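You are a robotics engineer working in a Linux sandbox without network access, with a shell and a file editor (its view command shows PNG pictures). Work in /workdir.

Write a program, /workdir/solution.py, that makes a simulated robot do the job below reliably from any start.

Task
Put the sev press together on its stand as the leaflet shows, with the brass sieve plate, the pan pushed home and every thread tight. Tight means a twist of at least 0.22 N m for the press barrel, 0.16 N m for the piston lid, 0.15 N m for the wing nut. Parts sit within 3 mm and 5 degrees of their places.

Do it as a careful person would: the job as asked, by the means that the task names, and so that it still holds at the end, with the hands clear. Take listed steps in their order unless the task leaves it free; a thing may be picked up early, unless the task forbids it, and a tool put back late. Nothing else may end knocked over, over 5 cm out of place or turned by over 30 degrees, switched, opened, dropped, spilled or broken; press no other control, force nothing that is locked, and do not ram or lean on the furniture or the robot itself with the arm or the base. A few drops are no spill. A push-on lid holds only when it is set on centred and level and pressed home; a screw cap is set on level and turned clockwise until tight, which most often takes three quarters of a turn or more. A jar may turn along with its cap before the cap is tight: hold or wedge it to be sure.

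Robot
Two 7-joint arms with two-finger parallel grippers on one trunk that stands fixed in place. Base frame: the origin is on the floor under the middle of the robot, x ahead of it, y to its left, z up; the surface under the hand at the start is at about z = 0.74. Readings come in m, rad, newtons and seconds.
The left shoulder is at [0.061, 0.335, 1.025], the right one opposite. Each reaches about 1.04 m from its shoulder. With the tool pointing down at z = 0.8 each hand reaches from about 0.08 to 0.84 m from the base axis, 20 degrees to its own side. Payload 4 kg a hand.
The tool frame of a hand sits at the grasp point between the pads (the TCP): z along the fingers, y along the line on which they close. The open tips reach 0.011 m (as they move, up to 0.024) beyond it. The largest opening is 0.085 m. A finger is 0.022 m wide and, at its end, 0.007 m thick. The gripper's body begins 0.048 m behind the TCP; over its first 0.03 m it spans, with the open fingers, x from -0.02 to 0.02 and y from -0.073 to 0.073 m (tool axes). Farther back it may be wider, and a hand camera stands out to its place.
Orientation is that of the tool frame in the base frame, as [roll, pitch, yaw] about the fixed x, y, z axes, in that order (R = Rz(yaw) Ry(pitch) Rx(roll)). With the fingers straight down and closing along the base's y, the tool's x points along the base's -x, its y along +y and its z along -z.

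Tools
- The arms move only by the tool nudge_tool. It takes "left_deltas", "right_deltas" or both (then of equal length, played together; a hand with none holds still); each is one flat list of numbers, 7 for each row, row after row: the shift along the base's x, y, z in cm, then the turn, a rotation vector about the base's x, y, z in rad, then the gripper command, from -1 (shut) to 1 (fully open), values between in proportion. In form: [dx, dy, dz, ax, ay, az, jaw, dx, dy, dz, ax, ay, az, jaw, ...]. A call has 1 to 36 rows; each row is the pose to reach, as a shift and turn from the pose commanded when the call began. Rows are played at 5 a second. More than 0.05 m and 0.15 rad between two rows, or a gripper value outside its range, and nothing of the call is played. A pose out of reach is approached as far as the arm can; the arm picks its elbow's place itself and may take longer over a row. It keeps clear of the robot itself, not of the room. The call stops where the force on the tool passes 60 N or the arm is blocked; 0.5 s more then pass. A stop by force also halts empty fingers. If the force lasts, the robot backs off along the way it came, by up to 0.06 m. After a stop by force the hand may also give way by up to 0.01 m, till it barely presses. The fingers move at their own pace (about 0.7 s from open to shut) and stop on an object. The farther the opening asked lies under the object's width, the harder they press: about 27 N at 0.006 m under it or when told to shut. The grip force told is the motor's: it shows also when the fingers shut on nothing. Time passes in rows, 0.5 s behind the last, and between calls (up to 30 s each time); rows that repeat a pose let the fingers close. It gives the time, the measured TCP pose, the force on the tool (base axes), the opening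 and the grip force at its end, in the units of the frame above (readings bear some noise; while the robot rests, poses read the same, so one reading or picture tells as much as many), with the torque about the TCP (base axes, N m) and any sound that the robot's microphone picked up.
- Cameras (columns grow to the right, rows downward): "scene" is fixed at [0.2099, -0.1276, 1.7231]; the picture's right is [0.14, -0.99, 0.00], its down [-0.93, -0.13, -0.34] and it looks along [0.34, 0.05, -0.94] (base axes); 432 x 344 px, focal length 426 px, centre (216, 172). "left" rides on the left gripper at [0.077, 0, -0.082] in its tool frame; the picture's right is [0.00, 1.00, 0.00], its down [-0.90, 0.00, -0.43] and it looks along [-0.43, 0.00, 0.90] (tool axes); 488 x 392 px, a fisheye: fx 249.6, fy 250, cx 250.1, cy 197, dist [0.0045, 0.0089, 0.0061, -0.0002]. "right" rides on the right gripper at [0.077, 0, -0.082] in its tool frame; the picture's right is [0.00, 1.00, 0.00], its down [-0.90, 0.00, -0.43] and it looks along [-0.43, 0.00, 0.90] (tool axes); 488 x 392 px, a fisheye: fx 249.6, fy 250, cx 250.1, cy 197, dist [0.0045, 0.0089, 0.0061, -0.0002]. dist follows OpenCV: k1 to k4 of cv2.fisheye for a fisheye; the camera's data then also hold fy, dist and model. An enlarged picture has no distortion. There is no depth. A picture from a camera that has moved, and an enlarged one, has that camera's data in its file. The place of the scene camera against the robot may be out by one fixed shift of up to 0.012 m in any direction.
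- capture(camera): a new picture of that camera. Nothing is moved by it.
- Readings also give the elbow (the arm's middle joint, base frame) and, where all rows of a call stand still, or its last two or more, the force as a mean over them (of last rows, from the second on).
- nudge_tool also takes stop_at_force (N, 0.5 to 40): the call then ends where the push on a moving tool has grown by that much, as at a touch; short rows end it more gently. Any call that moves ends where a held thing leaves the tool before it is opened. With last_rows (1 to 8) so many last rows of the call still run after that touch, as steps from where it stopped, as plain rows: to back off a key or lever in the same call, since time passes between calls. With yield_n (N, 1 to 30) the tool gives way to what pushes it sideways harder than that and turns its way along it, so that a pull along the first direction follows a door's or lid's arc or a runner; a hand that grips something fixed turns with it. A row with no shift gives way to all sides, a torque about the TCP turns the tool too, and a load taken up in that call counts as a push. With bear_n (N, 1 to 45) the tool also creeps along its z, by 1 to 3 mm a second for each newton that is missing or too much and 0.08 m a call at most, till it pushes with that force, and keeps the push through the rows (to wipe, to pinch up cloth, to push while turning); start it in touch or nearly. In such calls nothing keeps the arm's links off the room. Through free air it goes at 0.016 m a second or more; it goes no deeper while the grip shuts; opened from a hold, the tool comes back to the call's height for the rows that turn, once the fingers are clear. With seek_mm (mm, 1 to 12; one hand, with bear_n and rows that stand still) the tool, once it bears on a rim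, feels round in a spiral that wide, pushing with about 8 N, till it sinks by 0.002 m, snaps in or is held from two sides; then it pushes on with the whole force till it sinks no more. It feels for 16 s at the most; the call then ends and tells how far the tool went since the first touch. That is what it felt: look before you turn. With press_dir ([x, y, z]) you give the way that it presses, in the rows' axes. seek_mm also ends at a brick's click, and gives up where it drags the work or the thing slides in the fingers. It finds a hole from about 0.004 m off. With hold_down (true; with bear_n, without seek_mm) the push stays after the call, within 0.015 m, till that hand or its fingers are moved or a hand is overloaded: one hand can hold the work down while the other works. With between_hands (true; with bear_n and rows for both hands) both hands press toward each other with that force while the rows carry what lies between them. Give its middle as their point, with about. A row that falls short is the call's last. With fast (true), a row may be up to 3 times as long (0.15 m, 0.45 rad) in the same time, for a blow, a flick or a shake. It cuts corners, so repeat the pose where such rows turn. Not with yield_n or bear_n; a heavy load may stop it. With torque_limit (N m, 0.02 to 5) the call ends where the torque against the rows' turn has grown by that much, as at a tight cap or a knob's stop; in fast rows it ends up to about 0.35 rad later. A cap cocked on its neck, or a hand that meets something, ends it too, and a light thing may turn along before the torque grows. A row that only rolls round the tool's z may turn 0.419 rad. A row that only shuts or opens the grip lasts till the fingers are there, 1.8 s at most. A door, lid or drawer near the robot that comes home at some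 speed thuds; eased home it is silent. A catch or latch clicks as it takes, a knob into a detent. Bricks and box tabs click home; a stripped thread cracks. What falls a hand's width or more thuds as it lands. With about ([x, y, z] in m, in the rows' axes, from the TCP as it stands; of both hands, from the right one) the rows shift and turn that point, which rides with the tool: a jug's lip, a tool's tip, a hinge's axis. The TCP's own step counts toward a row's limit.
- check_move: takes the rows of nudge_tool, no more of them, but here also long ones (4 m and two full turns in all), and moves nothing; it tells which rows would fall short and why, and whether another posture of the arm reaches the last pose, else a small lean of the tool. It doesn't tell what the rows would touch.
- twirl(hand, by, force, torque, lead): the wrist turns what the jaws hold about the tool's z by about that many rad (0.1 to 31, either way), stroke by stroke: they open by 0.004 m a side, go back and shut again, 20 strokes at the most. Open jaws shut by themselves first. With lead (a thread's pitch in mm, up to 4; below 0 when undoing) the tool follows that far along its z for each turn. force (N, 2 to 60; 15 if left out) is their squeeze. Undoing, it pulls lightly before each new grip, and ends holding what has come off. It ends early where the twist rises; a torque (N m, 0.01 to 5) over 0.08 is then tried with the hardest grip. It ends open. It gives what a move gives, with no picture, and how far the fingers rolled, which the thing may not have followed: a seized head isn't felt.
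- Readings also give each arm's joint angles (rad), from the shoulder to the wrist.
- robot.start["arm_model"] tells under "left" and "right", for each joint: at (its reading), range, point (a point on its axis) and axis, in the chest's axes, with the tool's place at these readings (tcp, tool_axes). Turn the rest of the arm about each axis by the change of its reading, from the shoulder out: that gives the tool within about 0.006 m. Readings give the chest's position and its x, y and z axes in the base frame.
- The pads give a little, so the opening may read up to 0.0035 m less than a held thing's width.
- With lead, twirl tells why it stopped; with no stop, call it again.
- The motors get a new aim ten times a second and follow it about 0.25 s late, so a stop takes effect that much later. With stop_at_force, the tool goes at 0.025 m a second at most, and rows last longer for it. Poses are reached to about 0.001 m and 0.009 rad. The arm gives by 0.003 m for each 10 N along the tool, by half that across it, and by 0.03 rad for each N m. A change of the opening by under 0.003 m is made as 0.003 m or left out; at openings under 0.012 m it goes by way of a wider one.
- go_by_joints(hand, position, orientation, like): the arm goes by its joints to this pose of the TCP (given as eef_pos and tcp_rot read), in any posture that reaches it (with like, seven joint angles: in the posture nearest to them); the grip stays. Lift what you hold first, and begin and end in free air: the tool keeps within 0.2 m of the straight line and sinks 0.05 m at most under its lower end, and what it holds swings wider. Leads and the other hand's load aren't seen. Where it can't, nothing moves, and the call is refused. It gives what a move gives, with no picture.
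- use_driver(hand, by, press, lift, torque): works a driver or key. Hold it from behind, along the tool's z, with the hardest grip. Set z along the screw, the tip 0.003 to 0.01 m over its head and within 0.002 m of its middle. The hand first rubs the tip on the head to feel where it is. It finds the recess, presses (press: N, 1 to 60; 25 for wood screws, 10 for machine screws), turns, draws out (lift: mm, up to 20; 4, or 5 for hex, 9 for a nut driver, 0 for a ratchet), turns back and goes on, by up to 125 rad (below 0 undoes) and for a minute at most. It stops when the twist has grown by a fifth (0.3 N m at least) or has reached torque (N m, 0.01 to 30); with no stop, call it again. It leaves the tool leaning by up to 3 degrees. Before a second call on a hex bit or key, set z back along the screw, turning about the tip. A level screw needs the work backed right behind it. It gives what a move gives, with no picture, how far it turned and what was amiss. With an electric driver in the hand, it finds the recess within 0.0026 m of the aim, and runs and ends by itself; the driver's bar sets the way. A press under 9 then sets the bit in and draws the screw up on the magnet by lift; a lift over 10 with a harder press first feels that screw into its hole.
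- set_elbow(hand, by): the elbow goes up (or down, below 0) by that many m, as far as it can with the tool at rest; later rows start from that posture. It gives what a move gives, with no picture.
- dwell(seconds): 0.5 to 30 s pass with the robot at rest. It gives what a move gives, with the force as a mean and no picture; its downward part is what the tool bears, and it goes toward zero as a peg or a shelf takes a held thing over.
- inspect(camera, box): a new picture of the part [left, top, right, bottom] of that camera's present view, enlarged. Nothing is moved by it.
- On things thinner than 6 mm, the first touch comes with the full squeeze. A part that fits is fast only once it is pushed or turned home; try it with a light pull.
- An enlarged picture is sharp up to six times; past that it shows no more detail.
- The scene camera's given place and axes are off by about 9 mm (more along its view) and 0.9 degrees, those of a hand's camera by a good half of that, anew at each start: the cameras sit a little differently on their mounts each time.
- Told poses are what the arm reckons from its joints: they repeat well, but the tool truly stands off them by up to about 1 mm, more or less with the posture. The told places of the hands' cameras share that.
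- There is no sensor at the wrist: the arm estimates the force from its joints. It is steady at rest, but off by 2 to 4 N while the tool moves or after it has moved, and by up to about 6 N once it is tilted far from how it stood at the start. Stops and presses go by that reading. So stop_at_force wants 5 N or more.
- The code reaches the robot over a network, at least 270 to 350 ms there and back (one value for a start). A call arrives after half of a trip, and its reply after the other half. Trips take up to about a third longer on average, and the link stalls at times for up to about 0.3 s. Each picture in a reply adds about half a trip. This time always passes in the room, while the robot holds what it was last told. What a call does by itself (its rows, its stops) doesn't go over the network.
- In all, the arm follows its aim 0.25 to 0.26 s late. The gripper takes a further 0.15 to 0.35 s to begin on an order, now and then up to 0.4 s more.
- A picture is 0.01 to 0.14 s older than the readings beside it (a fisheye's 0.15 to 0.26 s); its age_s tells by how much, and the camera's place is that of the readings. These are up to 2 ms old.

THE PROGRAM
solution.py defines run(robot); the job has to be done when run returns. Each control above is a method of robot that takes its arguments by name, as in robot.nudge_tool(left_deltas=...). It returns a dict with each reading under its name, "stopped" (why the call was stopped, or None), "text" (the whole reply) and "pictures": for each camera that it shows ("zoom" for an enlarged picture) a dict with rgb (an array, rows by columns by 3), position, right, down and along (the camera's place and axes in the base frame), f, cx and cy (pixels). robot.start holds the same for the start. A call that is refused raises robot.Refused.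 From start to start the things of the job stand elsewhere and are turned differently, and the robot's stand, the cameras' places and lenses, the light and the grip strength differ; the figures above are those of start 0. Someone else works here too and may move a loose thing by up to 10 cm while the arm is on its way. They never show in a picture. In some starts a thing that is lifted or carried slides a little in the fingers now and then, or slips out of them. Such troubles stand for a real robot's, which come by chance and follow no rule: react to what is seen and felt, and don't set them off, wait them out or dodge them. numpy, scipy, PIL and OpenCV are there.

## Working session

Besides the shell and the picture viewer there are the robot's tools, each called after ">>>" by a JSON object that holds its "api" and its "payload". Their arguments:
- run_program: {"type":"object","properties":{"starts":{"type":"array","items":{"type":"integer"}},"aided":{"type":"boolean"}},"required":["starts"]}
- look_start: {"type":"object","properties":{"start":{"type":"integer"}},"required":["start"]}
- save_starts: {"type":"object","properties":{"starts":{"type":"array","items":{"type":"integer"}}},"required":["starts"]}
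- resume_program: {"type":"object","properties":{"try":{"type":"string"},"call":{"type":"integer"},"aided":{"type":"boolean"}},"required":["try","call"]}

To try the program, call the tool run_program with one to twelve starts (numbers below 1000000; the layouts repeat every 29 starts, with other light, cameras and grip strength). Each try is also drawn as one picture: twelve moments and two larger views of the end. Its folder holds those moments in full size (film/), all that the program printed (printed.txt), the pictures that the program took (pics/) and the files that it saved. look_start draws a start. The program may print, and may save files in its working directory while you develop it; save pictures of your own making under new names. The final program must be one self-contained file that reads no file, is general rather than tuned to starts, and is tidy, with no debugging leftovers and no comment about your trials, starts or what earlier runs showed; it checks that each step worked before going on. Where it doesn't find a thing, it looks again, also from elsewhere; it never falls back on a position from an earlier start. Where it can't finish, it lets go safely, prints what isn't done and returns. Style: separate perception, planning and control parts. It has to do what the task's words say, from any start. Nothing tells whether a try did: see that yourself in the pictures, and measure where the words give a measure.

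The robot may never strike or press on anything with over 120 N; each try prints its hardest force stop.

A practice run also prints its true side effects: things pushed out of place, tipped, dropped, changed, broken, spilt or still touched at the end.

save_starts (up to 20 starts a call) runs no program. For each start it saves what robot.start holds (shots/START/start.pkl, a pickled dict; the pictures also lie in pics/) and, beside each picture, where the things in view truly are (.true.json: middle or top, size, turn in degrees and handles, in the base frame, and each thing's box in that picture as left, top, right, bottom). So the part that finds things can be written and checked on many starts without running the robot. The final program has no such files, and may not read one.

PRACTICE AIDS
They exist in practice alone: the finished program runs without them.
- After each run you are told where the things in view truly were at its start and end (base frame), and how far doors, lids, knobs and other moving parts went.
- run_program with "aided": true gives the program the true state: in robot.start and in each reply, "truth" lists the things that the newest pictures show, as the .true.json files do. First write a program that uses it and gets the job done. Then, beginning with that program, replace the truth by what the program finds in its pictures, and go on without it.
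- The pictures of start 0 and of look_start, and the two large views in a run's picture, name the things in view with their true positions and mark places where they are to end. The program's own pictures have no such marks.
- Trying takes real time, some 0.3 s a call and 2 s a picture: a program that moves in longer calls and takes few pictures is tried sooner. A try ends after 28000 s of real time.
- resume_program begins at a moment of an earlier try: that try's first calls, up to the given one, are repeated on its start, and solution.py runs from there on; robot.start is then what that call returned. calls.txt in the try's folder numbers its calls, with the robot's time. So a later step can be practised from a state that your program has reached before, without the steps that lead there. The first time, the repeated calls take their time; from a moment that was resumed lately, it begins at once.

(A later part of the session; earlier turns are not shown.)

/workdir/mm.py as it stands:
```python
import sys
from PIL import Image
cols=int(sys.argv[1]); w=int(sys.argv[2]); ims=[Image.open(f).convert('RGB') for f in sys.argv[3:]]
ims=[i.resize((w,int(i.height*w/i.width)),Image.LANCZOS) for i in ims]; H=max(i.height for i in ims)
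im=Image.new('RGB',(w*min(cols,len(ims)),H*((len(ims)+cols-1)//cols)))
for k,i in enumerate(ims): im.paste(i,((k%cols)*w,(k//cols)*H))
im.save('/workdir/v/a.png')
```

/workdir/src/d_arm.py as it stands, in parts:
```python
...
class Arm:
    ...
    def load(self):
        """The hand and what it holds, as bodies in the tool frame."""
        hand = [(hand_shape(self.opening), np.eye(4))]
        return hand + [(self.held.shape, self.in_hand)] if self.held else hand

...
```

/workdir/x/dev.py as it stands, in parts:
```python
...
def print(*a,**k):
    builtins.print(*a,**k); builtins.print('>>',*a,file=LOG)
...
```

```bash
cd /workdir && sed -n 215,505p src/b_view.py
```

```text
def stepped(pose, step, pivot):
    return shift(*step[:3]) @ turn(step[3:], pivot) @ pose


def refine(shape, pose, views, reaches, others=(), spread=LOOSE, axes=np.eye(3), cameras=(), anchors=()):
    """Fits a pose to the edges in the views, searching up to each reach (mm) in turn.

    spread tells how far the pose may be off along and about the axes. The given cameras' offsets
    are fitted too; anchors are (view, shape, pose) of bodies whose places are known.
    """
    size = 6 + 6 * len(cameras)
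    frame = np.kron(np.eye(2), axes)
    prior = np.diag(np.tile([0.01] * 3 + [0.015] * 3, size // 6) ** -2.0)
    prior[:6, :6] = frame @ np.diag(np.asarray(spread, float) ** -2) @ frame.T
    moved = np.zeros(size)
    for reach in np.array(reaches) * MM:
        every = 1 + int(reach / shape.step / 2)
        found = [(match_edges(view, shape, pose, reach, others, every), None) for view in views]
        found += [(match_edges(view, body, place, reach), place) for view, body, place in anchors]
        for width in (reach / 2, reach / 3, reach / 4):
            pivot = apply(pose, shape.centre)
            normal, pull = prior.copy(), -prior @ moved
            for matches, place in found:
                if matches is None:
                    continue
                gaps, weights = matches.residuals(pose if place is None else place, width)
                weights *= 60 / max(len(gaps), 60) / (width ** 2 + (0.3 * MM) ** 2)
                rows = np.zeros((len(gaps), size))
                if place is None:
                    rows[:, :6] = matches.jacobian(pose, pivot)
                if matches.view.camera in cameras:
                    first = 6 + 6 * cameras.index(matches.view.camera)
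                    rows[:, first:first + 6] = -np.hstack([matches.across, np.cross(matches.local, matches.across)])
                normal += rows.T @ (rows * weights[:, None])
                pull += rows.T @ (gaps * weights)
            step = np.linalg.solve(normal, pull)
            moved += step
            pose = stepped(pose, step[:6], pivot)
            for camera, part in zip(cameras, step[6:].reshape(-1, 6)):
                camera.offset = camera.offset @ stepped(np.eye(4), part, np.zeros(3))
    return pose


def agreement(shape, pose, views, others=(), width=0.7 * MM):
    """How much of the shape's visible outline the views bear out, from 0 to 1."""
    scores = []
    for view in views:
        matches = match_edges(view, shape, pose, 2 * width, others)
        if matches is not None and matches.edges.outline.sum() >= 6:
            best = (matches.strength * np.exp(-0.5 * (matches.offsets / width) ** 2)).max(axis=1)
            weights = np.where(matches.edges.outline, 1.0, 0.15)
            scores.append(np.average(best, weights=weights))
    return float(np.prod(scores) ** (1 / len(scores))) if scores else 0.0


@functools.lru_cache(maxsize=None)
def outline_from(shape, direction):
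    edges = shape.seen_from(shape.centre + max(0.27, 2 * shape.radius) * unit(direction))
    chosen = np.flatnonzero(edges.outline)
    return edges.take(chosen[np.linspace(0, len(chosen) - 1, 64).astype(int)])


def scan(view, shape, poses, offsets, cell):
    """Scores the outline at each pose, shifted by each offset; also gives the share in sight."""
    eyes = [apply(inverse(pose), view.eye) - shape.centre for pose in poses]
    outlines = [outline_from(shape, tuple(np.round(6 * unit(eye)))) for eye in eyes]
    points = np.vstack([apply(pose, edges.points) for pose, edges in zip(poses, outlines)])
    across = np.vstack([edges.across @ pose[:3, :3].T for pose, edges in zip(poses, outlines)])
    materials = np.concatenate([edges.material for edges in outlines])
    visible = view.sees(points)
    blur = blur_step(0.6 * cell * view.pixels_per_metre(apply(poses[0], shape.centre)))
    scores = np.zeros((len(points), len(offsets)), np.float32)
    for material in np.unique(materials[visible]):
        rows = visible & (materials == material)
        pixels = view.project(points[rows])
        rates = np.stack([view.project(points[rows] + MM * axis) - pixels for axis in (X, Y, Z)], axis=1) / MM
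        outward = (view.project(points[rows] + cell * across[rows]) - pixels).astype(np.float32)
        places = (pixels[:, None] + offsets @ rates).astype(np.float32)
        ridges = view.ridges(blur)
        sector = np.round(np.arctan2(outward[:, 1], outward[:, 0]) * 6 / np.pi).astype(int) % 6
        column, row = np.moveaxis(np.clip(np.round(places), 0, view.size - 1).astype(int), -1, 0)
        inner, outer = (sample(view.share(material), places + side * outward[:, None]) for side in (-1, 1))
        scores[rows] = ridges[sector[:, None], row, column] * colour_step(material, inner, outer)
    return scores.reshape(len(poses), -1, len(offsets)).mean(axis=1), visible.reshape(len(poses), -1).mean(axis=1)


def best_places(shape, poses, views, offsets, cell):
    """Each pose at its best offset, as (score, pose), best first."""
    places, batch = [], 1 + 6000 // len(offsets)
    for first in range(0, len(poses), batch):
        some = poses[first:first + batch]
        scans = [scan(view, shape, some, offsets, cell) for view in views]
        totals = sum(scores for scores, _ in scans) / (sum(seen for _, seen in scans)[:, None] + 0.15)
        places += [(float(total.max()), shift(*offsets[total.argmax()]) @ pose) for total, pose in zip(totals, some)]
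    return sorted(places, key=lambda place: -place[0])


def grid(radius, cell, heights=None):
    line = np.arange(-int(radius / cell), int(radius / cell) + 1) * cell
    return np.array(list(itertools.product(line, line, line if heights is None else heights)))


def search(thing, views, middle, radius, cell, heights, count):
    """The best few distinct resting poses of a thing round a point, as (score, pose)."""
    poses = []
    for rest, turns in thing.rests:
        steps = max(1, int(turns * thing.shape.radius * 2 * np.pi / (3 * cell))) if turns else 1
        poses += [shift(*middle[:2], TABLE) @ turn(Z * 2 * np.pi * turns * k / steps) @ rest for k in range(steps)]
    found = []
    for score, pose in best_places(thing.shape, poses, views, grid(radius, cell, heights), cell):
        if len(found) < count and all(thing.turn_between(pose, other) > 0.45 for _, other in found):
            found.append((score, pose))
    return found


def tipped(thing, views, pose, cell):
    """The best pose among those tipped a little from the given one."""
    centre = apply(pose, thing.shape.centre)
    poses = [turn(rotvec, centre) @ pose for rotvec in grid(0.35, 0.17, (-0.12, 0, 0.12))]
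    return best_places(thing.shape, poses, views, grid(3.5 * cell, cell), cell)[0][1]


def sightings(thing, views, area):
    """Likely poses of a thing in overview pictures of an area (two corners), best first."""
    cell = float(np.clip(thing.shape.radius / 15, 0.002, 0.005))
    line = np.arange(-1, 1, 0.004 / (0.03 + thing.shape.radius)) * (0.03 + thing.shape.radius)
    patch = np.array(list(itertools.product(line, line, [0])))
    found = []
    for x, y in itertools.product(*(np.arange(low + 0.03, high + 0.03, 0.06) for low, high in zip(*area))):
        middle = np.array([x, y, TABLE + 0.015])
        ring = middle + 0.05 * np.array([level(angle) for angle in range(6)])
        view = max(views, key=lambda v: v.sees(ring).sum() ** 2 * v.pixels_per_metre(middle))
        pixels = view.project(middle + patch)[None]
        traces = sample(view.share(thing.colour), pixels) * sample(view.ridges(1.0).max(axis=0), pixels)
        if view.sees(ring).sum() >= 3 and np.sum(traces * view.inside(pixels) > 0.25) >= 3:
            found += search(thing, [view], middle, 0.032, cell, [thing.lift / 2], 1)
    kept = []
    for score, pose in sorted(found, key=lambda entry: -entry[0]):
        centre = apply(pose, thing.shape.centre)
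        if all(np.linalg.norm(centre - apply(other, thing.shape.centre)) > 0.03 for other in kept):
            kept.append(pose)
    return kept


def laid_flat(thing, pose):
    """The nearest pose in which the thing rests flat, or None if it is well off all of them."""
    ups = [rest[2, :3] for rest, _ in thing.rests]
    if not thing.folds:
        ups = [turn(Z * (heading(pose[2]) - heading(up)))[:3, :3] @ up for up in ups]
    tilt = min((swing(pose[:3, :3] @ up, Z) for up in ups), key=np.linalg.norm)
    return turn(tilt, apply(pose, thing.shape.centre)) @ pose if np.linalg.norm(tilt) < 0.12 else None


def polish(thing, views, pose, others=(), reaches=(2.5, 1.5, 1.2)):
    """Refines a pose, taking it as flat unless a tilt fits clearly better; gives (agreement, pose)."""
    width = 0.7 * MM + thing.shape.radius / 150
    free = refine(thing.shape, pose, views, reaches, others, LOOSE if thing.lift else RESTING)
    fits = [(agreement(thing.shape, free, views, others, width), free)]
    for start in (pose, free) if thing.lift else ():
        flat = laid_flat(thing, start)
        if flat is not None:
            flat = refine(thing.shape, flat, views, reaches, others, FLAT)
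            fits.append((agreement(thing.shape, flat, views, others, width) + 0.03, flat))
    return max(fits, key=lambda fit: fit[0])


def recognise(thing, views, middle, others=(), radius=0.016):
    """The pose near a point that fits close views best, as (agreement, pose)."""
    cell = float(np.clip(thing.shape.radius / 20, 0.0015, 0.005))
    heights = np.linspace(0, thing.lift, 1 + round(thing.lift / 0.005))
    reaches = (3 * cell / MM, 2 * cell / MM, 2.5, 1.5, 1.2)
    poses = [pose for _, pose in search(thing, views, middle, radius, cell, heights, 6 if thing.lift else 2)]
    if thing.lift:
        poses += [tipped(thing, views, pose, cell) for pose in poses]
    fits = [polish(thing, views, pose, others, reaches) for pose in poses]
    return max(((score * (1 - buried((thing.shape, pose), others)), pose) for score, pose in fits),
               key=lambda fit: fit[0])


def buried(body, others):
    """The share of a body that would lie well inside the others."""
    points = apply(body[1], body[0].probes)
    return float(np.mean(np.any([shape.distance(apply(inverse(pose), points)) < -0.002 for shape, pose in others]
                                or [False], axis=0)))


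def knurl_balance(pose, views):
    """How much more ribbed the barrel's upper half is than its lower half, as a logarithm."""
    ribbing = np.full(2, 1e-4)
    for view in views:
        angles = heading(apply(inverse(pose), view.eye)) + np.linspace(-1, 1, 100)
        ring = 25 * np.array([level(angle) for angle in angles])
        for k, low in enumerate((23, 42)):
            points = apply(pose, (ring + np.linspace(low, low + 10, 12)[:, None, None] * Z) * MM)
            line = np.log(sample(view.rgb[..., 1], view.project(points)).mean(axis=0) + 0.05)
            ribs = line - np.convolve(np.pad(line, 4, mode="edge"), np.ones(9) / 9, "valid")
            ribbing[k] += np.median(np.abs(ribs))
    return float(np.log(ribbing[1] / ribbing[0]))


def find_leaflet(shape, views):
    """The pose of the leaflet, which stands at the back of the table and faces the robot."""
    poses = [shift(x, y, TABLE) @ turn(Z * yaw) for x in np.arange(0.7, 1.0, 0.06)
             for y in np.arange(-0.18, 0.2, 0.06) for yaw in np.linspace(-0.2, 0.2, 9)]
    best = best_places(shape, poses, views, grid(0.031, 0.006, [0]), 0.006)[:4]
    fits = [refine(shape, pose, views, (15, 10, 6, 4), spread=RESTING) for _, pose in best]
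    return max(((agreement(shape, pose, views, width=0.003), pose) for pose in fits), key=lambda fit: fit[0])


def fit_camera(stand, views, middle, camera, pads):
    """Fits a camera's offset and the stand's pose to views of the stand; gives (agreement, pose)."""
    camera.offset = np.eye(4)
    pose = search(stand, views, middle, 0.025, 0.007, [0], 1)[0][1]
    for reaches, tilt in (((16, 12, 9, 6, 4, 3), 0.01), ((2, 1.5, 1, 1), 0.005)):
        pose = refine(stand.shape, pose, views, reaches, spread=(0.01, 0.01, 0.001, tilt, tilt, 0.2),
                      cameras=[camera], anchors=pads)
    return agreement(stand.shape, pose, views), pose


def settled(shape, pose, supports):
    """The pose moved up or down onto the table or a support, if it is within 3 mm of resting."""
    points = apply(pose, shape.probes)
    ground = np.full(len(points), TABLE)
    for support, place in supports:
        local = apply(inverse(place), points)
        for prism in support.prisms:
            over = prism.distance(local * [1, 1, 0] + (prism.z[1] - 2 * MM) * Z) < -1.5 * MM
            ground[over] = np.maximum(ground[over], place[2, 3] + prism.z[1])
    gap = (points[:, 2] - ground).min()
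    return shift(z=-gap) @ pose if abs(gap) < 0.003 else pose


def overlaps(body, others):
    """Whether a body takes up much the same place as one of the others."""
    points = apply(body[1], body[0].probes)
    return any(np.mean(shape.distance(apply(inverse(pose), points)) < 0.005) > 0.5 for shape, pose in others)


def share_in_sight(body, view, others):
    shape, pose = body
    edges = shape.seen_from(apply(inverse(pose), view.eye), 3)
    return view.sees(apply(pose, edges.points), others).mean()


def held_pose(shape, expected, view, others):
    """The pose of a thing between the fingers, as (agreement, pose); unless the view shows
    clearly otherwise, it is taken to lie near the expected one."""
    axes = view.tool[:3, :3]
    near = refine(shape, expected, [view], (3, 2, 1.5, 1, 1), others, (0.001, 0.0005, 0.001, 0.01, 0.03, 0.02), axes)
    far = refine(shape, expected, [view], (8, 5, 3, 2, 1.5, 1), others, (0.005, 0.001, 0.005, 0.02, 0.2, 0.05), axes)
    near, far = ((agreement(shape, pose, [view], others), pose) for pose in (near, far))
    return far if far[0] > 1.2 * near[0] else near


def square_turn(lid, views):
    """The turn about the lid's axis that brings its model's square onto the real one: that in
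    which brightness changes most evenly across the square's upper and lower edges."""
    along, across = np.meshgrid(np.linspace(-3.2, 3.2, 17), np.linspace(2.7, 4.9, 12))
    angles = np.radians(np.arange(360))
    scores = np.zeros(len(angles))
    for view, height in itertools.product(views, (58, 67.4)):
        light = np.log(cv2.GaussianBlur(view.rgb[..., 1], (0, 0), 1.0) + 0.2)
        strip = np.stack([across, along, np.full_like(along, height)], axis=-1) * MM
        for k, angle in enumerate(angles):
            steps = np.diff(sample(light, view.project(apply(lid @ turn(Z * angle), strip))), axis=0)
            scores[k] += np.sum(np.mean(np.sign(steps) * np.sqrt(np.abs(steps)), axis=1) ** 2)
    return angles[np.argmax(scores.reshape(4, -1).sum(axis=0))]


def press_lean(stand, parts, views):
    """The turn about the cup's lugs by which the bodies that stand on the cup lean, and how well
    the views agree with it; the parts are given upright."""
    def fit(angle):
        lean = turn(stand[:3, 1] * angle, apply(stand, 0.066 * Z))
        bodies = [(shape, lean @ pose) for shape, pose in parts]
        scores = [agreement(*body, views, bodies[:k] + bodies[k + 1:], 1.2 * MM) for k, body in enumerate(bodies)]
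        return np.mean(scores), lean

    return max(map(fit, np.radians(np.arange(-10, 10.1, 0.5))), key=lambda entry: entry[0])


def hidden_share(eye, point, radius, bodies):
    """How much of a level disc round a point the bodies hide from an eye."""
    targets = point + radius * np.array([level(angle) for angle in range(6)])
    hidden = np.zeros(len(targets), bool)
    for shape, pose in bodies:
        start, ends = apply(inverse(pose), eye), apply(inverse(pose), targets)
        hidden |= shape.entry(start, unit(ends - start)) < np.linalg.norm(ends - start, axis=1) - 0.01
    return hidden.mean()
```

```bash
cd /workdir && grep -hn "base stand\|examine stand\|drag" runs/041_start*/log.txt | cut -c1-170; cat runs/041_start1/printed.txt | head -30; python - <<'E'
import pickle,numpy as np
np.set_printoptions(suppress=True,precision=4)
for n in (107,135):
    st=pickle.load(open(f'runs/041_start1/{n}.pkl','rb')); print(st['things']['stand'][0]); a=st['arms'][st['active']]; print(a['reply']['text'][:900])
E
```

```text
19:104 base stand 1.23 0.85 at[652 -59 777] tilt0 yaw-73 err[0 0 0] T0,17 d[1.1 0.5 0. ] 0.1deg
30:131 base stand 1.14 0.87 at[652 -59 777] tilt0 yaw-73 err[0 0 0] T0,17 d[0.6 0.6 0.1] 0.1deg
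41:159 base stand 1.13 0.88 at[651 -59 777] tilt0 yaw-73 err[-1  0  0] T0,17 d[0.4 1.2 0.1] 0.2deg
54:198 base stand 1.34 0.55 at[652 -59 777] tilt0 yaw-73 err[0 0 0] T0,17 d[ 0.5  1.2 -0.1] 0.2deg
187:607 examine stand 0.50 at[652 -59 777] tilt0 yaw-73 err[0 0 0] T0,17 d[1.2 0.5 0.8] 0.4deg
28:135 base stand 1.29 0.84 at[642 105 776] tilt0 yaw-103 err[ 0  0 -1] T0,-13 d[-0.   0.7  0.1] 0.1deg
49:192 base stand 1.38 0.54 at[642 104 776] tilt0 yaw-103 err[ 0 -1 -1] T0,-13 d[0.4 0.2 0.1] 0.1deg
20:109 base stand 1.56 0.83 at[585 -46 776] tilt0 yaw167 err[-1 -1 -1] T0,-102 d[-0.1 -0.4 -0.1] 0.1deg
35:145 base stand 1.25 0.55 at[585 -45 776] tilt0 yaw167 err[-1  0 -1] T0,-102 d[-0.2 -0.  -0.2] 0.1deg
160:523 examine stand 0.58 at[586 -44 776] tilt0 yaw168 err[ 0  1 -1] T0,-102 d[ 0.4  0.8 -0.5] 0.1deg
19:106 base stand 1.48 0.84 at[613 -74 777] tilt0 yaw-166 err[1 0 0] T0,-76 d[-0.3  0.3 -0.1] 0.1deg
36:150 base stand 1.39 0.52 at[612 -73 777] tilt0 yaw-166 err[0 1 0] T0,-76 d[-0.8  0.9  0.1] 0.2deg
154:520 examine stand 0.54 at[613 -74 778] tilt0 yaw-166 err[1 0 1] T0,-76 d[-0.3  0.5  0.6] 0.2deg
13:98 drag [-36.   0.   0.] [-31.3  -2.    0.7] [ 8.7 -0.4  1.2]
14:104 examine stand 0.51 at[ 652 -107  777] tilt0 yaw-175 err[0 0 0] T0,-85 d[0.2 0.1 0.7] 1.0deg
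23:121 base stand 1.24 0.84 at[ 652 -108  777] tilt0 yaw-175 err[ 0 -1  0] T0,-85 d[-0.1 -0.5 -0.2] 0.3deg
37:160 base stand 1.40 0.55 at[ 652 -107  777] tilt0 yaw-175 err[0 0 0] T0,-85 d[0.4 0.5 0.1] 0.1deg
54:192 examine stand 0.51 at[ 652 -107  777] tilt0 yaw-175 err[0 0 0] T0,-85 d[-0.   0.4 -0.4] 0.2deg
80:297 examine stand 0.55 at[ 652 -107  777] tilt0 yaw-175 err[0 0 0] T0,-85 d[ 0.2  0.  -0.4] 0.0deg
94:352 examine stand 0.57 at[ 652 -107  777] tilt0 yaw-175 err[0 0 0] T0,-85 d[-0.2 -0.1 -0.2] 0.0deg
108:407 examine stand 0.54 at[ 652 -107  777] tilt0 yaw-175 err[0 0 0] T0,-85 d[ 0.1 -0.  -0.3] 0.1deg
142:544 examine stand 0.51 at[ 652 -107  777] tilt0 yaw-175 err[0 0 0] T0,-85 d[ 0.1  0.1 -0. ] 0.2deg
Trouble: the pan caught on the stand.
Trouble: the pan caught on the stand.
Looking for the lid.
Putting the wing nut aside.
The press is assembled.
[[ 0.2906  0.9568 -0.0003  0.643 ]
 [-0.9568  0.2906  0.0048 -0.0338]
 [ 0.0047 -0.0011  1.      0.7394]
 [ 0.      0.      0.      1.    ]]
clock: 291.9
left_eef_pos: [0.6776, -0.1644, 0.8326]
left_tcp_rot: [2.815, -0.244, 0.382]
left_contact_force: [-0.7, 0.9, 0.7]
left_ft_torque: [-0.09, 0.05, 0.12]
left_opening: 0.0038
left_grasp_force: 17.2
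left_joint angles: [0.834, 1.103, 0.417, 0.826, -0.415, 0.867, -0.846]
left_elbow: [0.3169, 0.055, 1.212]
right_eef_pos: [0.4204, -0.38, 1.0607]
right_tcp_rot: [-3.138, 0.003, -0.002]
right_contact_force: [0.2, -0.3, 0.9]
right_ft_torque: [0.15, 0.15, -0.06]
right_opening: 0.0851
right_grasp_force: 0.0
right_joint angles: [-0.017, 0.138, 0.147, 1.663, -0.023, 1.347, 0.166]
right_elbow: [0.1189, -0.336, 1.4411]
left joints allow a turn about the tool's z of: [4.363, -2.443]
chest position: [0.0001, 0.0002, 1.0248]
chest axes: [[1.0, 0.0, 0.0], [0.0, 1.0, 0.0], [0.0, 0.0, 1.0]]
[[ 0.2906  0.9568 -0.0003  0.643 ]
 [-0.9568  0.2906  0.0048 -0.0338]
 [ 0.0047 -0.0011  1.      0.7394]
 [ 0.      0.      0.      1.    ]]
clock: 365.8
left_eef_pos: [0.42, 0.3795, 1.0609]
left_tcp_rot: [-3.136, 0.0, -0.005]
left_contact_force: [-0.6, 0.6, 0.8]
left_ft_torque: [0.01, -0.06, 0.05]
left_opening: 0.0119
left_grasp_force: 0.0
left_joint angles: [0.339, 0.14, 0.553, 1.679, -0.068, 1.344, 0.23]
left_elbow: [0.12, 0.316, 1.4409]
right_eef_pos: [0.6836, -0.1659, 0.8305]
right_tcp_rot: [2.819, 0.005, 0.307]
right_contact_force: [-1.1, 1.4, 1.3]
right_ft_torque: [-0.09, 0.0, -0.14]
right_opening: 0.0038
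right_grasp_force: 17.2
right_joint angles: [0.375, 1.025, -0.084, 0.942, 0.415, 1.25, -0.258]
right_elbow: [0.3961, -0.2041, 1.244]
right joints allow a turn about the tool's z of: [3.316, -3.491]
chest position: [0.0001, 0.0002, 1.0248]
chest axes: [[1.0, 0.0, 0.0], [0.0, 1.0, 0.0], [0.0, 0.0, 1.0]]
```

```bash
cd /workdir && python mm.py 3 600 runs/041_start1/v104_base0.jpg runs/041_start1/v131_base0.jpg runs/041_start1/v159_base0.jpg runs/041_start1/v104_inhand0.jpg runs/041_start1/v131_inhand0.jpg runs/041_start1/v159_inhand0.jpg
```

```text
(no output)
```

View /workdir/v/a.png

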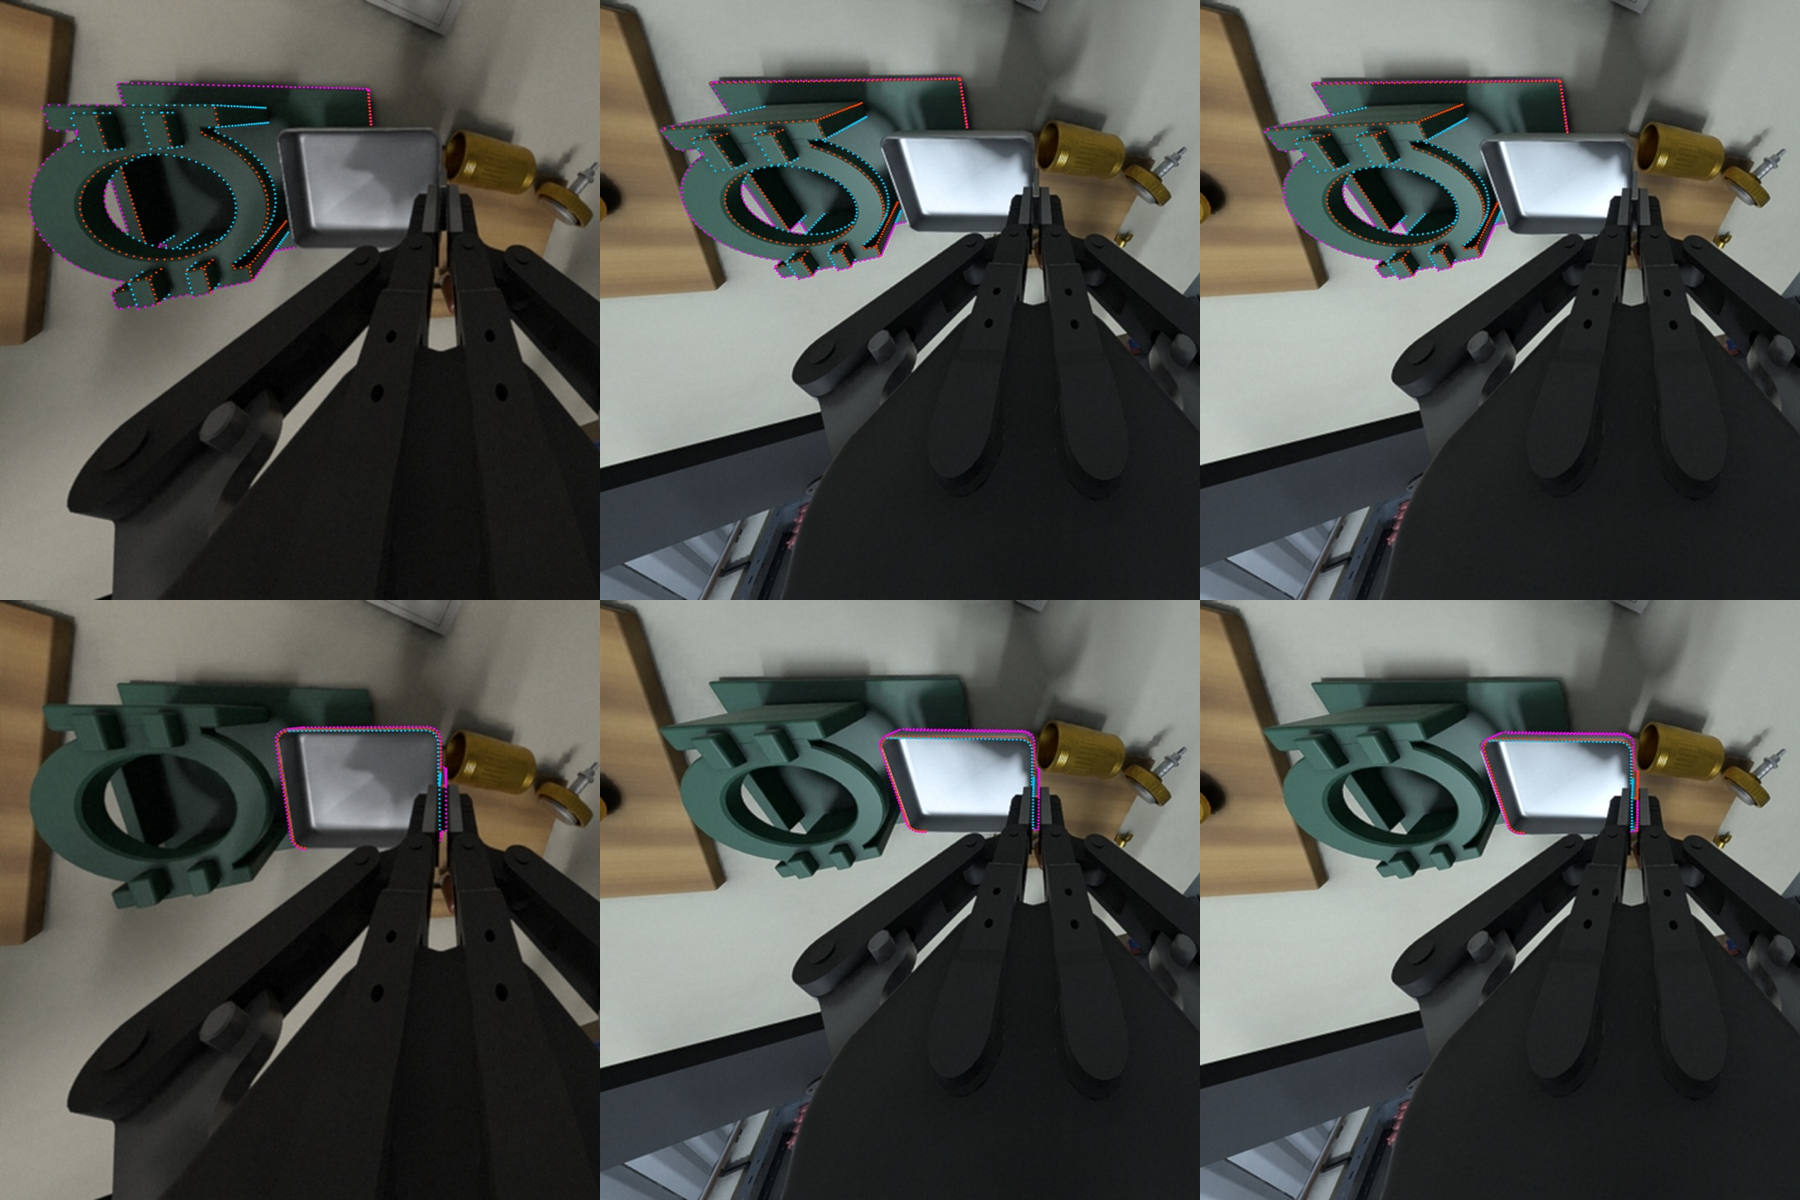

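```bash
cd /workdir && for s in 1 3 5 8 9; do echo "# $s"; grep -B6 -A1 "MOVED piston lid" runs/041_start$s/log.txt | head -12 | cut -c1-140; done; ls runs/041_start3/v23*
```

```text
# 1
232 == sieve plate cpu 111 rss 339 clock 600.9
236 examine barrel 0.43 at[ 705 -235  775] tilt90 yaw-180 err[0 0 0] T90,-179 d[ 0.7 -0.6 -1.4] 0.1deg
236 plan barrel 1 right c0.5 lean 35>55 w50 o72
241 neighbour crank 0.93
241 neighbour lid 0.90
243 hover barrel 1.22 at[ 706 -236  775] tilt90 yaw-180 err[ 1 -1  0] T90,-179 d[ 0.7 -0.6 -0.3] 0.1deg
245 MOVED piston lid [-14. -23.   0.] yaw -32.00 -120.00 tilt 90 90
245 grip 50.0mm 50.0mm [-1.9 -0.6  1. ]
246 MOVED piston lid [-4. -8.  0.] yaw -120.00 -120.00 tilt 90 90
251 in hand barrel 0.81 at[400   0 803] tilt0 yaw-180 err[0 0 1] T0,-88 d[ 0.  -0.5  0.6] 0.2deg
# 3
224 plate depth -1.3mm
225 == sieve plate cpu 111 rss 329 clock 606.2
229 examine barrel 0.50 at[760 -47 775] tilt90 yaw45 err[ 0 -1  0] T90,-133 d[ 0.1 -0.  -0.4] 0.1deg
229 plan barrel 2 left c1.0 lean 45>35 w50 o72
235 neighbour lid 0.96
237 hover barrel 0.96 at[760 -47 775] tilt90 yaw-135 err[ 0 -1  0] T90,-133 d[-0.1 -0.2  0. ] 0.1deg
239 MOVED piston lid [ -8. -29.   0.] yaw -127.00 -106.00 tilt 90 90
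239 grip 49.3mm 50.0mm [-1.9 -0.9  0.5]
240 MOVED piston lid [-2. -6.  0.] yaw -106.00 -106.00 tilt 90 90
245 in hand barrel 1.06 at[400 -81 790] tilt90 yaw150 err[ 0 -1  0] T90,150 d[ 0.2  0.  -0.4] 0.2deg
# 5
177 == sieve plate cpu 99 rss 332 clock 447.0
182 examine barrel 0.46 at[ 619 -191  775] tilt90 yaw-105 err[-1  0  0] T90,-74 d[-0.2  0.2 -0.3] 0.0deg
182 plan barrel 1 left c0.5 lean 47>45 w50 o72
187 neighbour lid 0.75
187 neighbour wing nut 1.06
189 hover barrel 1.04 at[ 619 -191  775] tilt90 yaw75 err[-1  0  0] T90,-74 d[ 0.1 -0.5 -0.2] 0.2deg
191 MOVED piston lid [-17. -21.   0.] yaw -43.00 -127.00 tilt 90 90
191 grip 49.6mm 50.0mm [ 2.5 -3.7 -0.4]
192 MOVED piston lid [ -7. -10.   0.] yaw -127.00 -127.00 tilt 90 90
196 in hand barrel 0.85 at[400  -1 802] tilt1 yaw180 err[ 0 -1  0] T1,105 d[-0.1 -0.7 -0.2] 0.6deg
# 8
180 plate depth 0.9mm
181 == sieve plate cpu 102 rss 333 clock 463.3
185 examine barrel 0.49 at[ 707 -224  776] tilt90 yaw-44 err[1 0 1] T90,108 d[-0.3  0.  -0.2] 0.7deg
185 plan barrel 2 right c0.2 lean 0>0 w50 o72
188 neighbour crank 1.15
190 hover barrel 0.94 at[ 706 -224  775] tilt90 yaw-44 err[0 0 0] T90,108 d[-0.3 -0.2  0.1] 0.1deg
192 MOVED piston lid [-25.  -1.   0.] yaw 95.00 -178.00 tilt 90 90
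192 grip 49.6mm 50.0mm [-0.3 -1.5 -0.1]
193 MOVED piston lid [-12.   0.   0.] yaw -178.00 -178.00 tilt 90 90
196 in hand barrel 0.82 at[450  -1 790] tilt91 yaw-60 err[ 0 -1  1] T90,99 d[-0.1 -0.1  0.2] 0.8deg
# 9
runs/041_start3/v237_hover0.jpg
```

```bash
cd /workdir && python mm.py 2 700 runs/041_start3/v237_hover0.jpg runs/041_start5/v189_hover0.jpg runs/041_start8/v190_hover0.jpg runs/041_start1/v243_hover0.jpg; grep -n "examine lid" runs/041_start[1358]/log.txt | cut -c1-150 | head -20
```

```text
runs/041_start1/log.txt:7:79 examine lid 0.48 at[ 703 -357  781] tilt90 yaw60 err[0 0 2] T90,-32
runs/041_start1/log.txt:98:291 examine lid 0.20 at[ 690 -385  774] tilt90 yaw81 err[ 5  3 -5] T90,-120 d[-13.2 -28.1  -7.2] 21.2deg
runs/041_start1/log.txt:100:306 examine lid 0.26 at[661 -81 780] tilt115 yaw102 err[-24 307   1] T90,-120
runs/041_start1/log.txt:101:311 examine lid 0.45 at[ 685 -389  781] tilt90 yaw60 err[ 0 -1  2] T90,-120
runs/041_start1/log.txt:107:329 examine lid 0.45 at[400  80 770] tilt90 yaw-30 err[ 1 -1  0] T90,-30 d[-0.4  0.3  0.2] 0.1deg
runs/041_start1/log.txt:113:353 examine lid 0.47 at[450 -80 779] tilt0 yaw136 err[-1 -1 -1] T0,129 d[ 0.   0.3 -0.5] 0.1deg
runs/041_start1/log.txt:122:374 examine lid 0.42 at[643 -33 911] tilt0 yaw-60 err[ 0 -1  1] T0,123 d[ 0.7 -0.1  0.3] 0.0deg
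runs/041_start1/log.txt:127:386 examine lid 0.40 at[643 -33 905] tilt0 yaw14 err[0 0 1] T0,117 d[-0.1 -0.1  0.1] 0.1deg
runs/041_start3/log.txt:8:91 examine lid 0.52 at[ 724 -177  780] tilt90 yaw-105 err[-1  0  1] T90,-127
runs/041_start3/log.txt:98:312 examine lid 0.42 at[ 715 -211  781] tilt90 yaw-106 err[0 1 2] T90,-106 d[ -9.5 -34.    1.1] 0.2deg
runs/041_start3/log.txt:106:343 examine lid 0.48 at[ 715 -212  781] tilt90 yaw-106 err[0 0 2] T90,-106 d[ 0.2 -0.8  1.2] 0.1deg
runs/041_start3/log.txt:112:364 examine lid 0.44 at[399   0 780] tilt0 yaw95 err[0 0 0] T0,-85 d[-0.4  0.1  0.4] 0.1deg
runs/041_start3/log.txt:120:387 examine lid 0.48 at[647 131 909] tilt0 yaw71 err[ 0 -1 -1] T0,-55 d[-0.3  0.1 -0.8] 0.2deg
runs/041_start3/log.txt:125:399 examine lid 0.43 at[648 131 904] tilt0 yaw-55 err[ 1 -1  0] T0,-56 d[ 0.2 -0.4 -0.7] 0.2deg
runs/041_start5/log.txt:7:80 examine lid 0.20 at[ 613 -197  762] tilt115 yaw-76 err[-108  111  -17] T90,-43
runs/041_start5/log.txt:8:82 examine lid 0.22 at[599 136 746] tilt115 yaw-146 err[-122  444  -33] T90,-43
runs/041_start5/log.txt:9:86 examine lid 0.41 at[ 721 -307  780] tilt90 yaw52 err[0 1 1] T90,-43
runs/041_start5/log.txt:79:241 examine lid 0.18 at[ 727 -301  779] tilt115 yaw132 err[30 38  0] T90,-127 d[ 5.6  6.4 -0.9] 79.9deg
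runs/041_start5/log.txt:81:253 examine lid 0.17 at[641 -49 790] tilt90 yaw133 err[-56 290  11] T90,-127
runs/041_start5/log.txt:82:258 examine lid 0.52 at[ 697 -339  780] tilt90 yaw52 err[0 0 1] T90,-127
```

View /workdir/v/a.png

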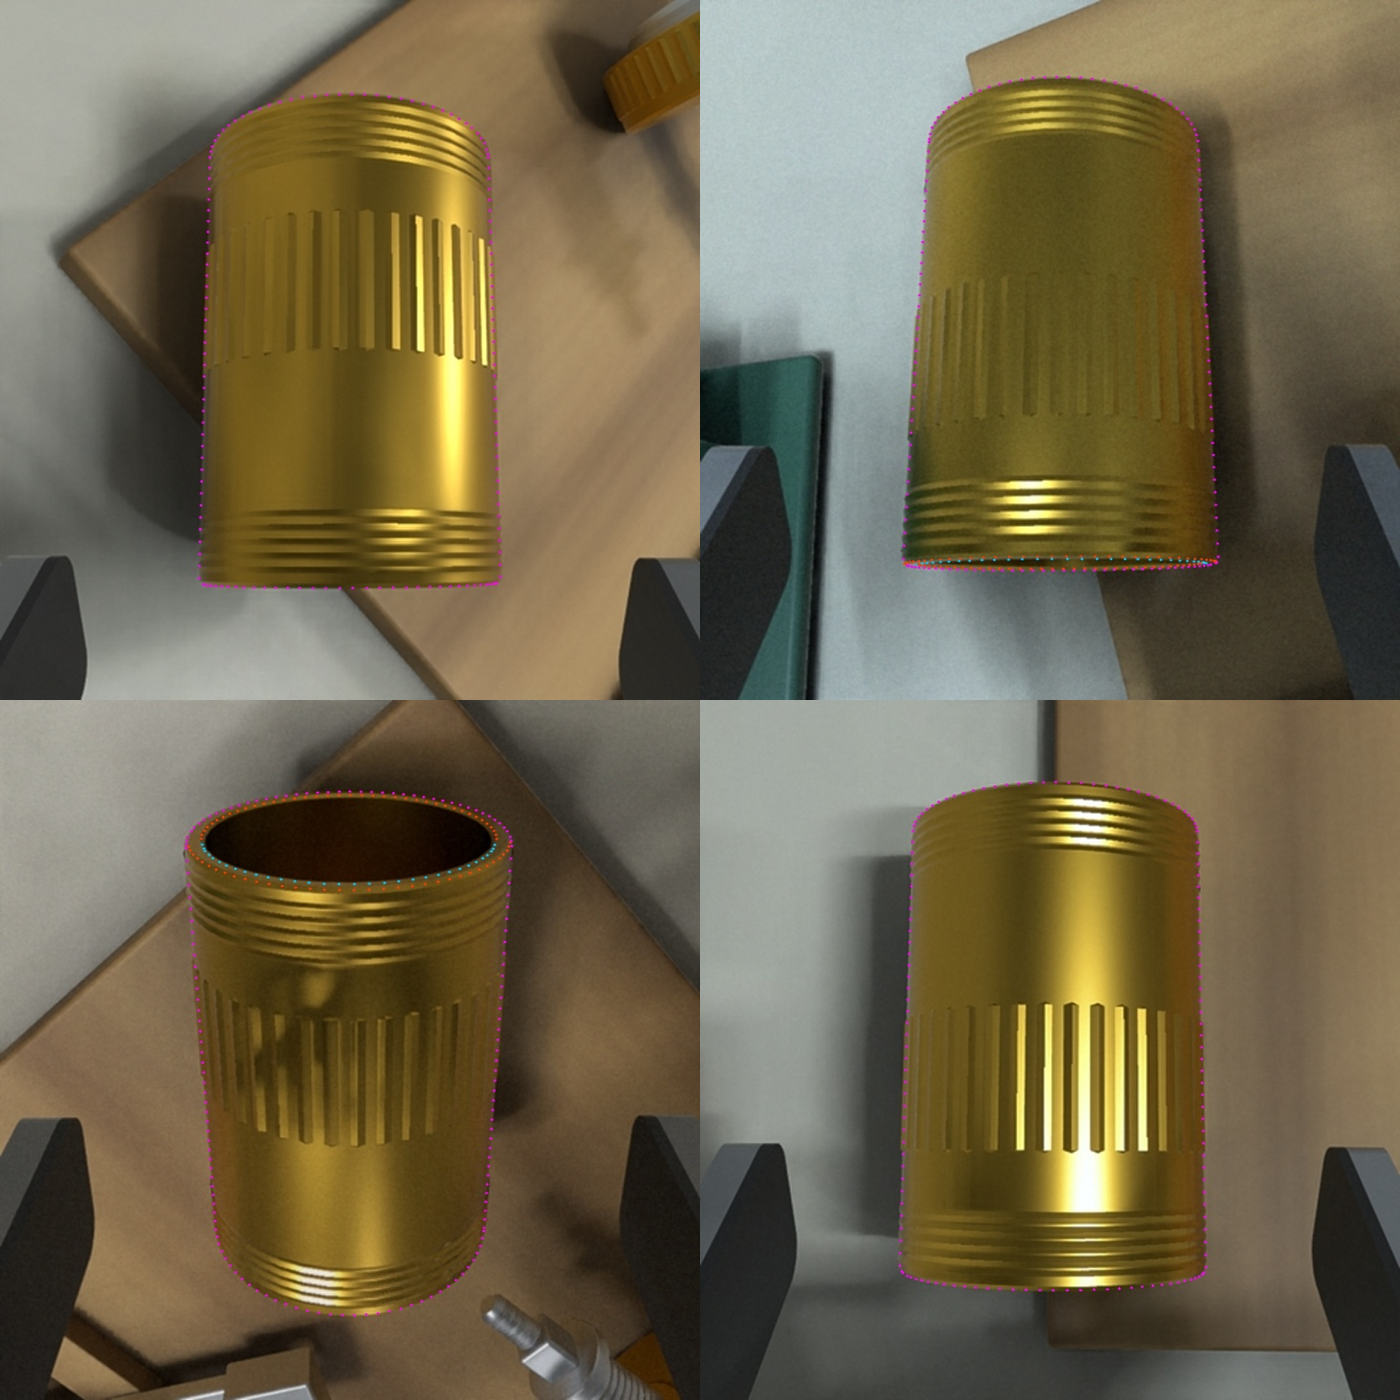

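```bash
cd /workdir && sed -n 1,12p runs/041_start3/log.txt | cut -c1-150; grep -n "examine pan" -A2 runs/041_start8/log.txt | cut -c1-150 | tail -22; grep -n "descend" runs/041_start*/log.txt | cut -c1-150; ls runs/041_start3/v9* runs/041_start9/v*examine* | head -30
```

```text
57 examine pan 0.49 at[759 374 771] tilt0 yaw180 err[ 0 -1  0] T0,-90
61 examine cup 0.62 at[609 299 761] tilt0 yaw62 err[-1 -1 -1] T0,62
65 examine sieve plate 0.73 at[706 259 759] tilt0 yaw11 err[ 0 -1  0] T0,-90
69 examine slot plate 0.72 at[781 259 759] tilt0 yaw16 err[ 0 -1  0] T0,-90
76 examine barrel 0.14 at[615 292 773] tilt14 yaw10 err[-145  338   -2] T90,-133
81 examine barrel 0.50 at[760 -47 774] tilt90 yaw45 err[ 0 -1 -1] T90,-133
87 examine crank 0.50 at[ 651 -263  766] tilt8 yaw-89 err[0 0 2] T8,-90
91 examine lid 0.52 at[ 724 -177  780] tilt90 yaw-105 err[-1  0  1] T90,-127
93 examine wing nut 0.17 at[789 -61 769] tilt70 yaw-117 err[176 208  22] T90,-54
97 examine wing nut 0.50 at[753 -64 767] tilt152 yaw157 err[140 205  20] T90,-54
97 == stock cpu 76 rss 310 clock 261.4
103 examine pan 0.44 at[759 374 771] tilt0 yaw-180 err[ 0 -1  0] T0,-90 d[-0.2  0.5  0.4] 0.1deg
1:54 examine pan 0.51 at[710 224 772] tilt0 yaw-180 err[ 1 -1  1] T0,-90
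2-58 examine cup 0.53 at[556  70 759] tilt16 yaw157 err[0 0 0] T16,-23
3-62 examine sieve plate 0.62 at[657 109 760] tilt0 yaw12 err[ 1 -1  1] T0,-90
--
12:95 examine pan 0.48 at[710 224 770] tilt0 yaw180 err[ 1 -1 -1] T0,-90 d[-0.3  0.5 -1.1] 0.2deg
13-95 plan pan 0 left c0.5 lean 0>0 w3 o25
14-98 neighbour sieve plate 1.23
--
21:118 examine pan 0.43 at[616 -71 755] tilt24 yaw3 err[ -5   2 -14] T0,-76 d[ -4.9   2.1 -15.1] 172.4deg
22->> Trouble: the pan does not sit on its seat.
23-118 == trouble cpu 87 rss 322 clock 304.8
24:123 examine pan 0.42 at[622 -73 769] tilt0 yaw-165 err[1 0 0] T0,-76 d[ 5.2 -2.1 14.7] 172.1deg
25-128 MOVED catch pan [9. 3. 0.] yaw -76.00 -76.00 tilt 0 0
26-128 push True 0.4mm
27:134 examine pan 0.53 at[630 -70 770] tilt0 yaw-166 err[0 0 1] T0,-76 d[-0.4  0.2  1. ] 0.3deg
28-134 misfit pan [ 0.4 -0.4  1. ] 0.21
29-134 == pan cpu 94 rss 332 clock 350.6
--
156:529 examine pan 0.42 at[630 -70 770] tilt0 yaw-167 err[0 0 1] T0,-76 d[ 0.5 -1.1  0.7] 0.4deg
157-529 misfit pan [0.1 0.8 1.6] 0.20
158-534 examine crank 0.52 at[632 -97 942] tilt0 yaw-106 err[1 0 1] T0,-106 d[-1.   1.6  2.9] 6.2deg
runs/041_start1/log.txt:55:200 descend 0.4mm [-0.6  1.   2.8] stopped in row 34 (left hand): the force on the tool changed by as much as was asked; th
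runs/041_start1/log.txt:67:225 descend -3.1mm [1.2 0.3 1.2] stopped in row 19 (right hand): the force on the tool changed by as much as was asked; the
runs/041_start1/log.txt:88:271 descend -0.4mm [ 0.4  1.2 -1. ] stopped in row 24 (right hand): the force on the tool changed by as much as was asked; 
runs/041_start1/log.txt:120:368 descend -0.2mm [ 0.1 -0.7 -0.6] stopped in row 30 (right hand): the force on the tool changed by as much as was asked;
runs/041_start1/log.txt:138:413 descend 6.9mm [-1.7  0.3 -0.8] stopped in row 35 (right hand): the force on the tool changed by as much as was asked; 
runs/041_start1/log.txt:167:495 descend -1.8mm [-0.3  1.6  0.7] stopped in row 20 (right hand): the force on the tool changed by as much as was asked;
runs/041_start3/log.txt:50:194 descend 0.7mm [-1.2  0.9  2.3] stopped in row 32 (left hand): the force on the tool changed by as much as was asked; th
runs/041_start3/log.txt:62:218 descend -5.1mm [-0.4  0.7  1.6] stopped in row 19 (left hand): the force on the tool changed by as much as was asked; t
runs/041_start3/log.txt:88:289 descend -0.9mm [-0.2 -0.3  0.4] stopped in row 24 (left hand): the force on the tool changed by as much as was asked; t
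runs/041_start3/log.txt:118:381 descend -0.6mm [-0.5  0.4  0.1] stopped in row 27 (left hand): the force on the tool changed by as much as was asked; 
runs/041_start3/log.txt:135:426 descend 0.4mm [0.3 0.5 2.8] stopped in row 4 (right hand): the force on the tool changed by as much as was asked; the 
runs/041_start3/log.txt:157:509 descend 2.6mm [-1.  -0.4  1.2] stopped in row 14 (left hand): the force on the tool changed by as much as was asked; t
runs/041_start5/log.txt:36:147 descend 0.5mm [ 1.  -1.   0.9] stopped in row 33 (left hand): the force on the tool changed by as much as was asked; th
runs/041_start5/log.txt:48:170 descend -5.9mm [ 1.8 -1.7  0.4] stopped in row 19 (left hand): the force on the tool changed by as much as was asked; t
runs/041_start5/log.txt:69:217 descend -1.2mm [ 0.5 -0.1 -1. ] stopped in row 22 (right hand): the force on the tool changed by as much as was asked; 
runs/041_start5/log.txt:101:314 descend -0.5mm [ 2.9 -1.4 -2.5] stopped in row 28 (left hand): the force on the tool changed by as much as was asked; 
runs/041_start5/log.txt:118:361 descend 8.0mm [-0.3  0.4  0.8] stopped in row 31 (right hand): the force on the tool changed by as much as was asked; 
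runs/041_start5/log.txt:140:411 descend -0.5mm [ 0.4 -0.2  0.8] stopped in row 18 (right hand): the force on the tool changed by as much as was asked;
runs/041_start8/log.txt:37:152 descend 0.5mm [0.2 0.4 0. ] stopped in row 35 (right hand): the force on the tool changed by as much as was asked; the
runs/041_start8/log.txt:49:174 descend -3.8mm [ 0.4 -0.9 -0.7] stopped in row 19 (right hand): the force on the tool changed by as much as was asked; 
runs/041_start8/log.txt:75:241 descend -0.8mm [-0.8  1.3 -3.4] stopped in row 25 (right hand): the force on the tool changed by as much as was asked; 
runs/041_start8/log.txt:98:308 descend 0.2mm [ 0.1  0.5 -3.1] stopped in row 29 (right hand): the force on the tool changed by as much as was asked; t
runs/041_start8/log.txt:116:351 descend -0.3mm [-0.3  1.4  0.3] stopped in row 5 (right hand): the force on the tool changed by as much as was asked; 
runs/041_start8/log.txt:134:406 descend -0.6mm [0.1 0.3 1.1] stopped in row 20 (left hand): the force on the tool changed by as much as was asked; the
runs/041_start9/log.txt:38:162 descend 0.1mm [-0.8  1.   1.3] stopped in row 36 (right hand): the force on the tool changed by as much as was asked; t
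runs/041_start9/log.txt:50:185 descend -6.2mm [-1.3 -0.1  4.6]
runs/041_start3/v91_examine0.jpg
runs/041_start3/v91_examine1.jpg
runs/041_start3/v93_examine0.jpg
runs/041_start3/v97_examine0.jpg
runs/041_start3/v97_examine1.jpg
runs/041_start9/v104_examine0.jpg
runs/041_start9/v104_examine1.jpg
runs/041_start9/v109_examine0.jpg
runs/041_start9/v109_examine1.jpg
runs/041_start9/v134_examine0.jpg
runs/041_start9/v134_examine1.jpg
runs/041_start9/v146_examine0.jpg
runs/041_start9/v146_examine1.jpg
runs/041_start9/v150_examine0.jpg
runs/041_start9/v150_examine1.jpg
runs/041_start9/v168_examine0.jpg
runs/041_start9/v168_examine1.jpg
runs/041_start9/v172_examine0.jpg
runs/041_start9/v172_examine1.jpg
runs/041_start9/v192_examine0.jpg
runs/041_start9/v192_examine1.jpg
runs/041_start9/v194_examine0.jpg
runs/041_start9/v211_examine0.jpg
runs/041_start9/v211_examine1.jpg
runs/041_start9/v213_examine0.jpg
runs/041_start9/v215_examine0.jpg
runs/041_start9/v217_examine0.jpg
runs/041_start9/v219_examine0.jpg
runs/041_start9/v232_examine0.jpg
runs/041_start9/v236_examine0.jpg
```

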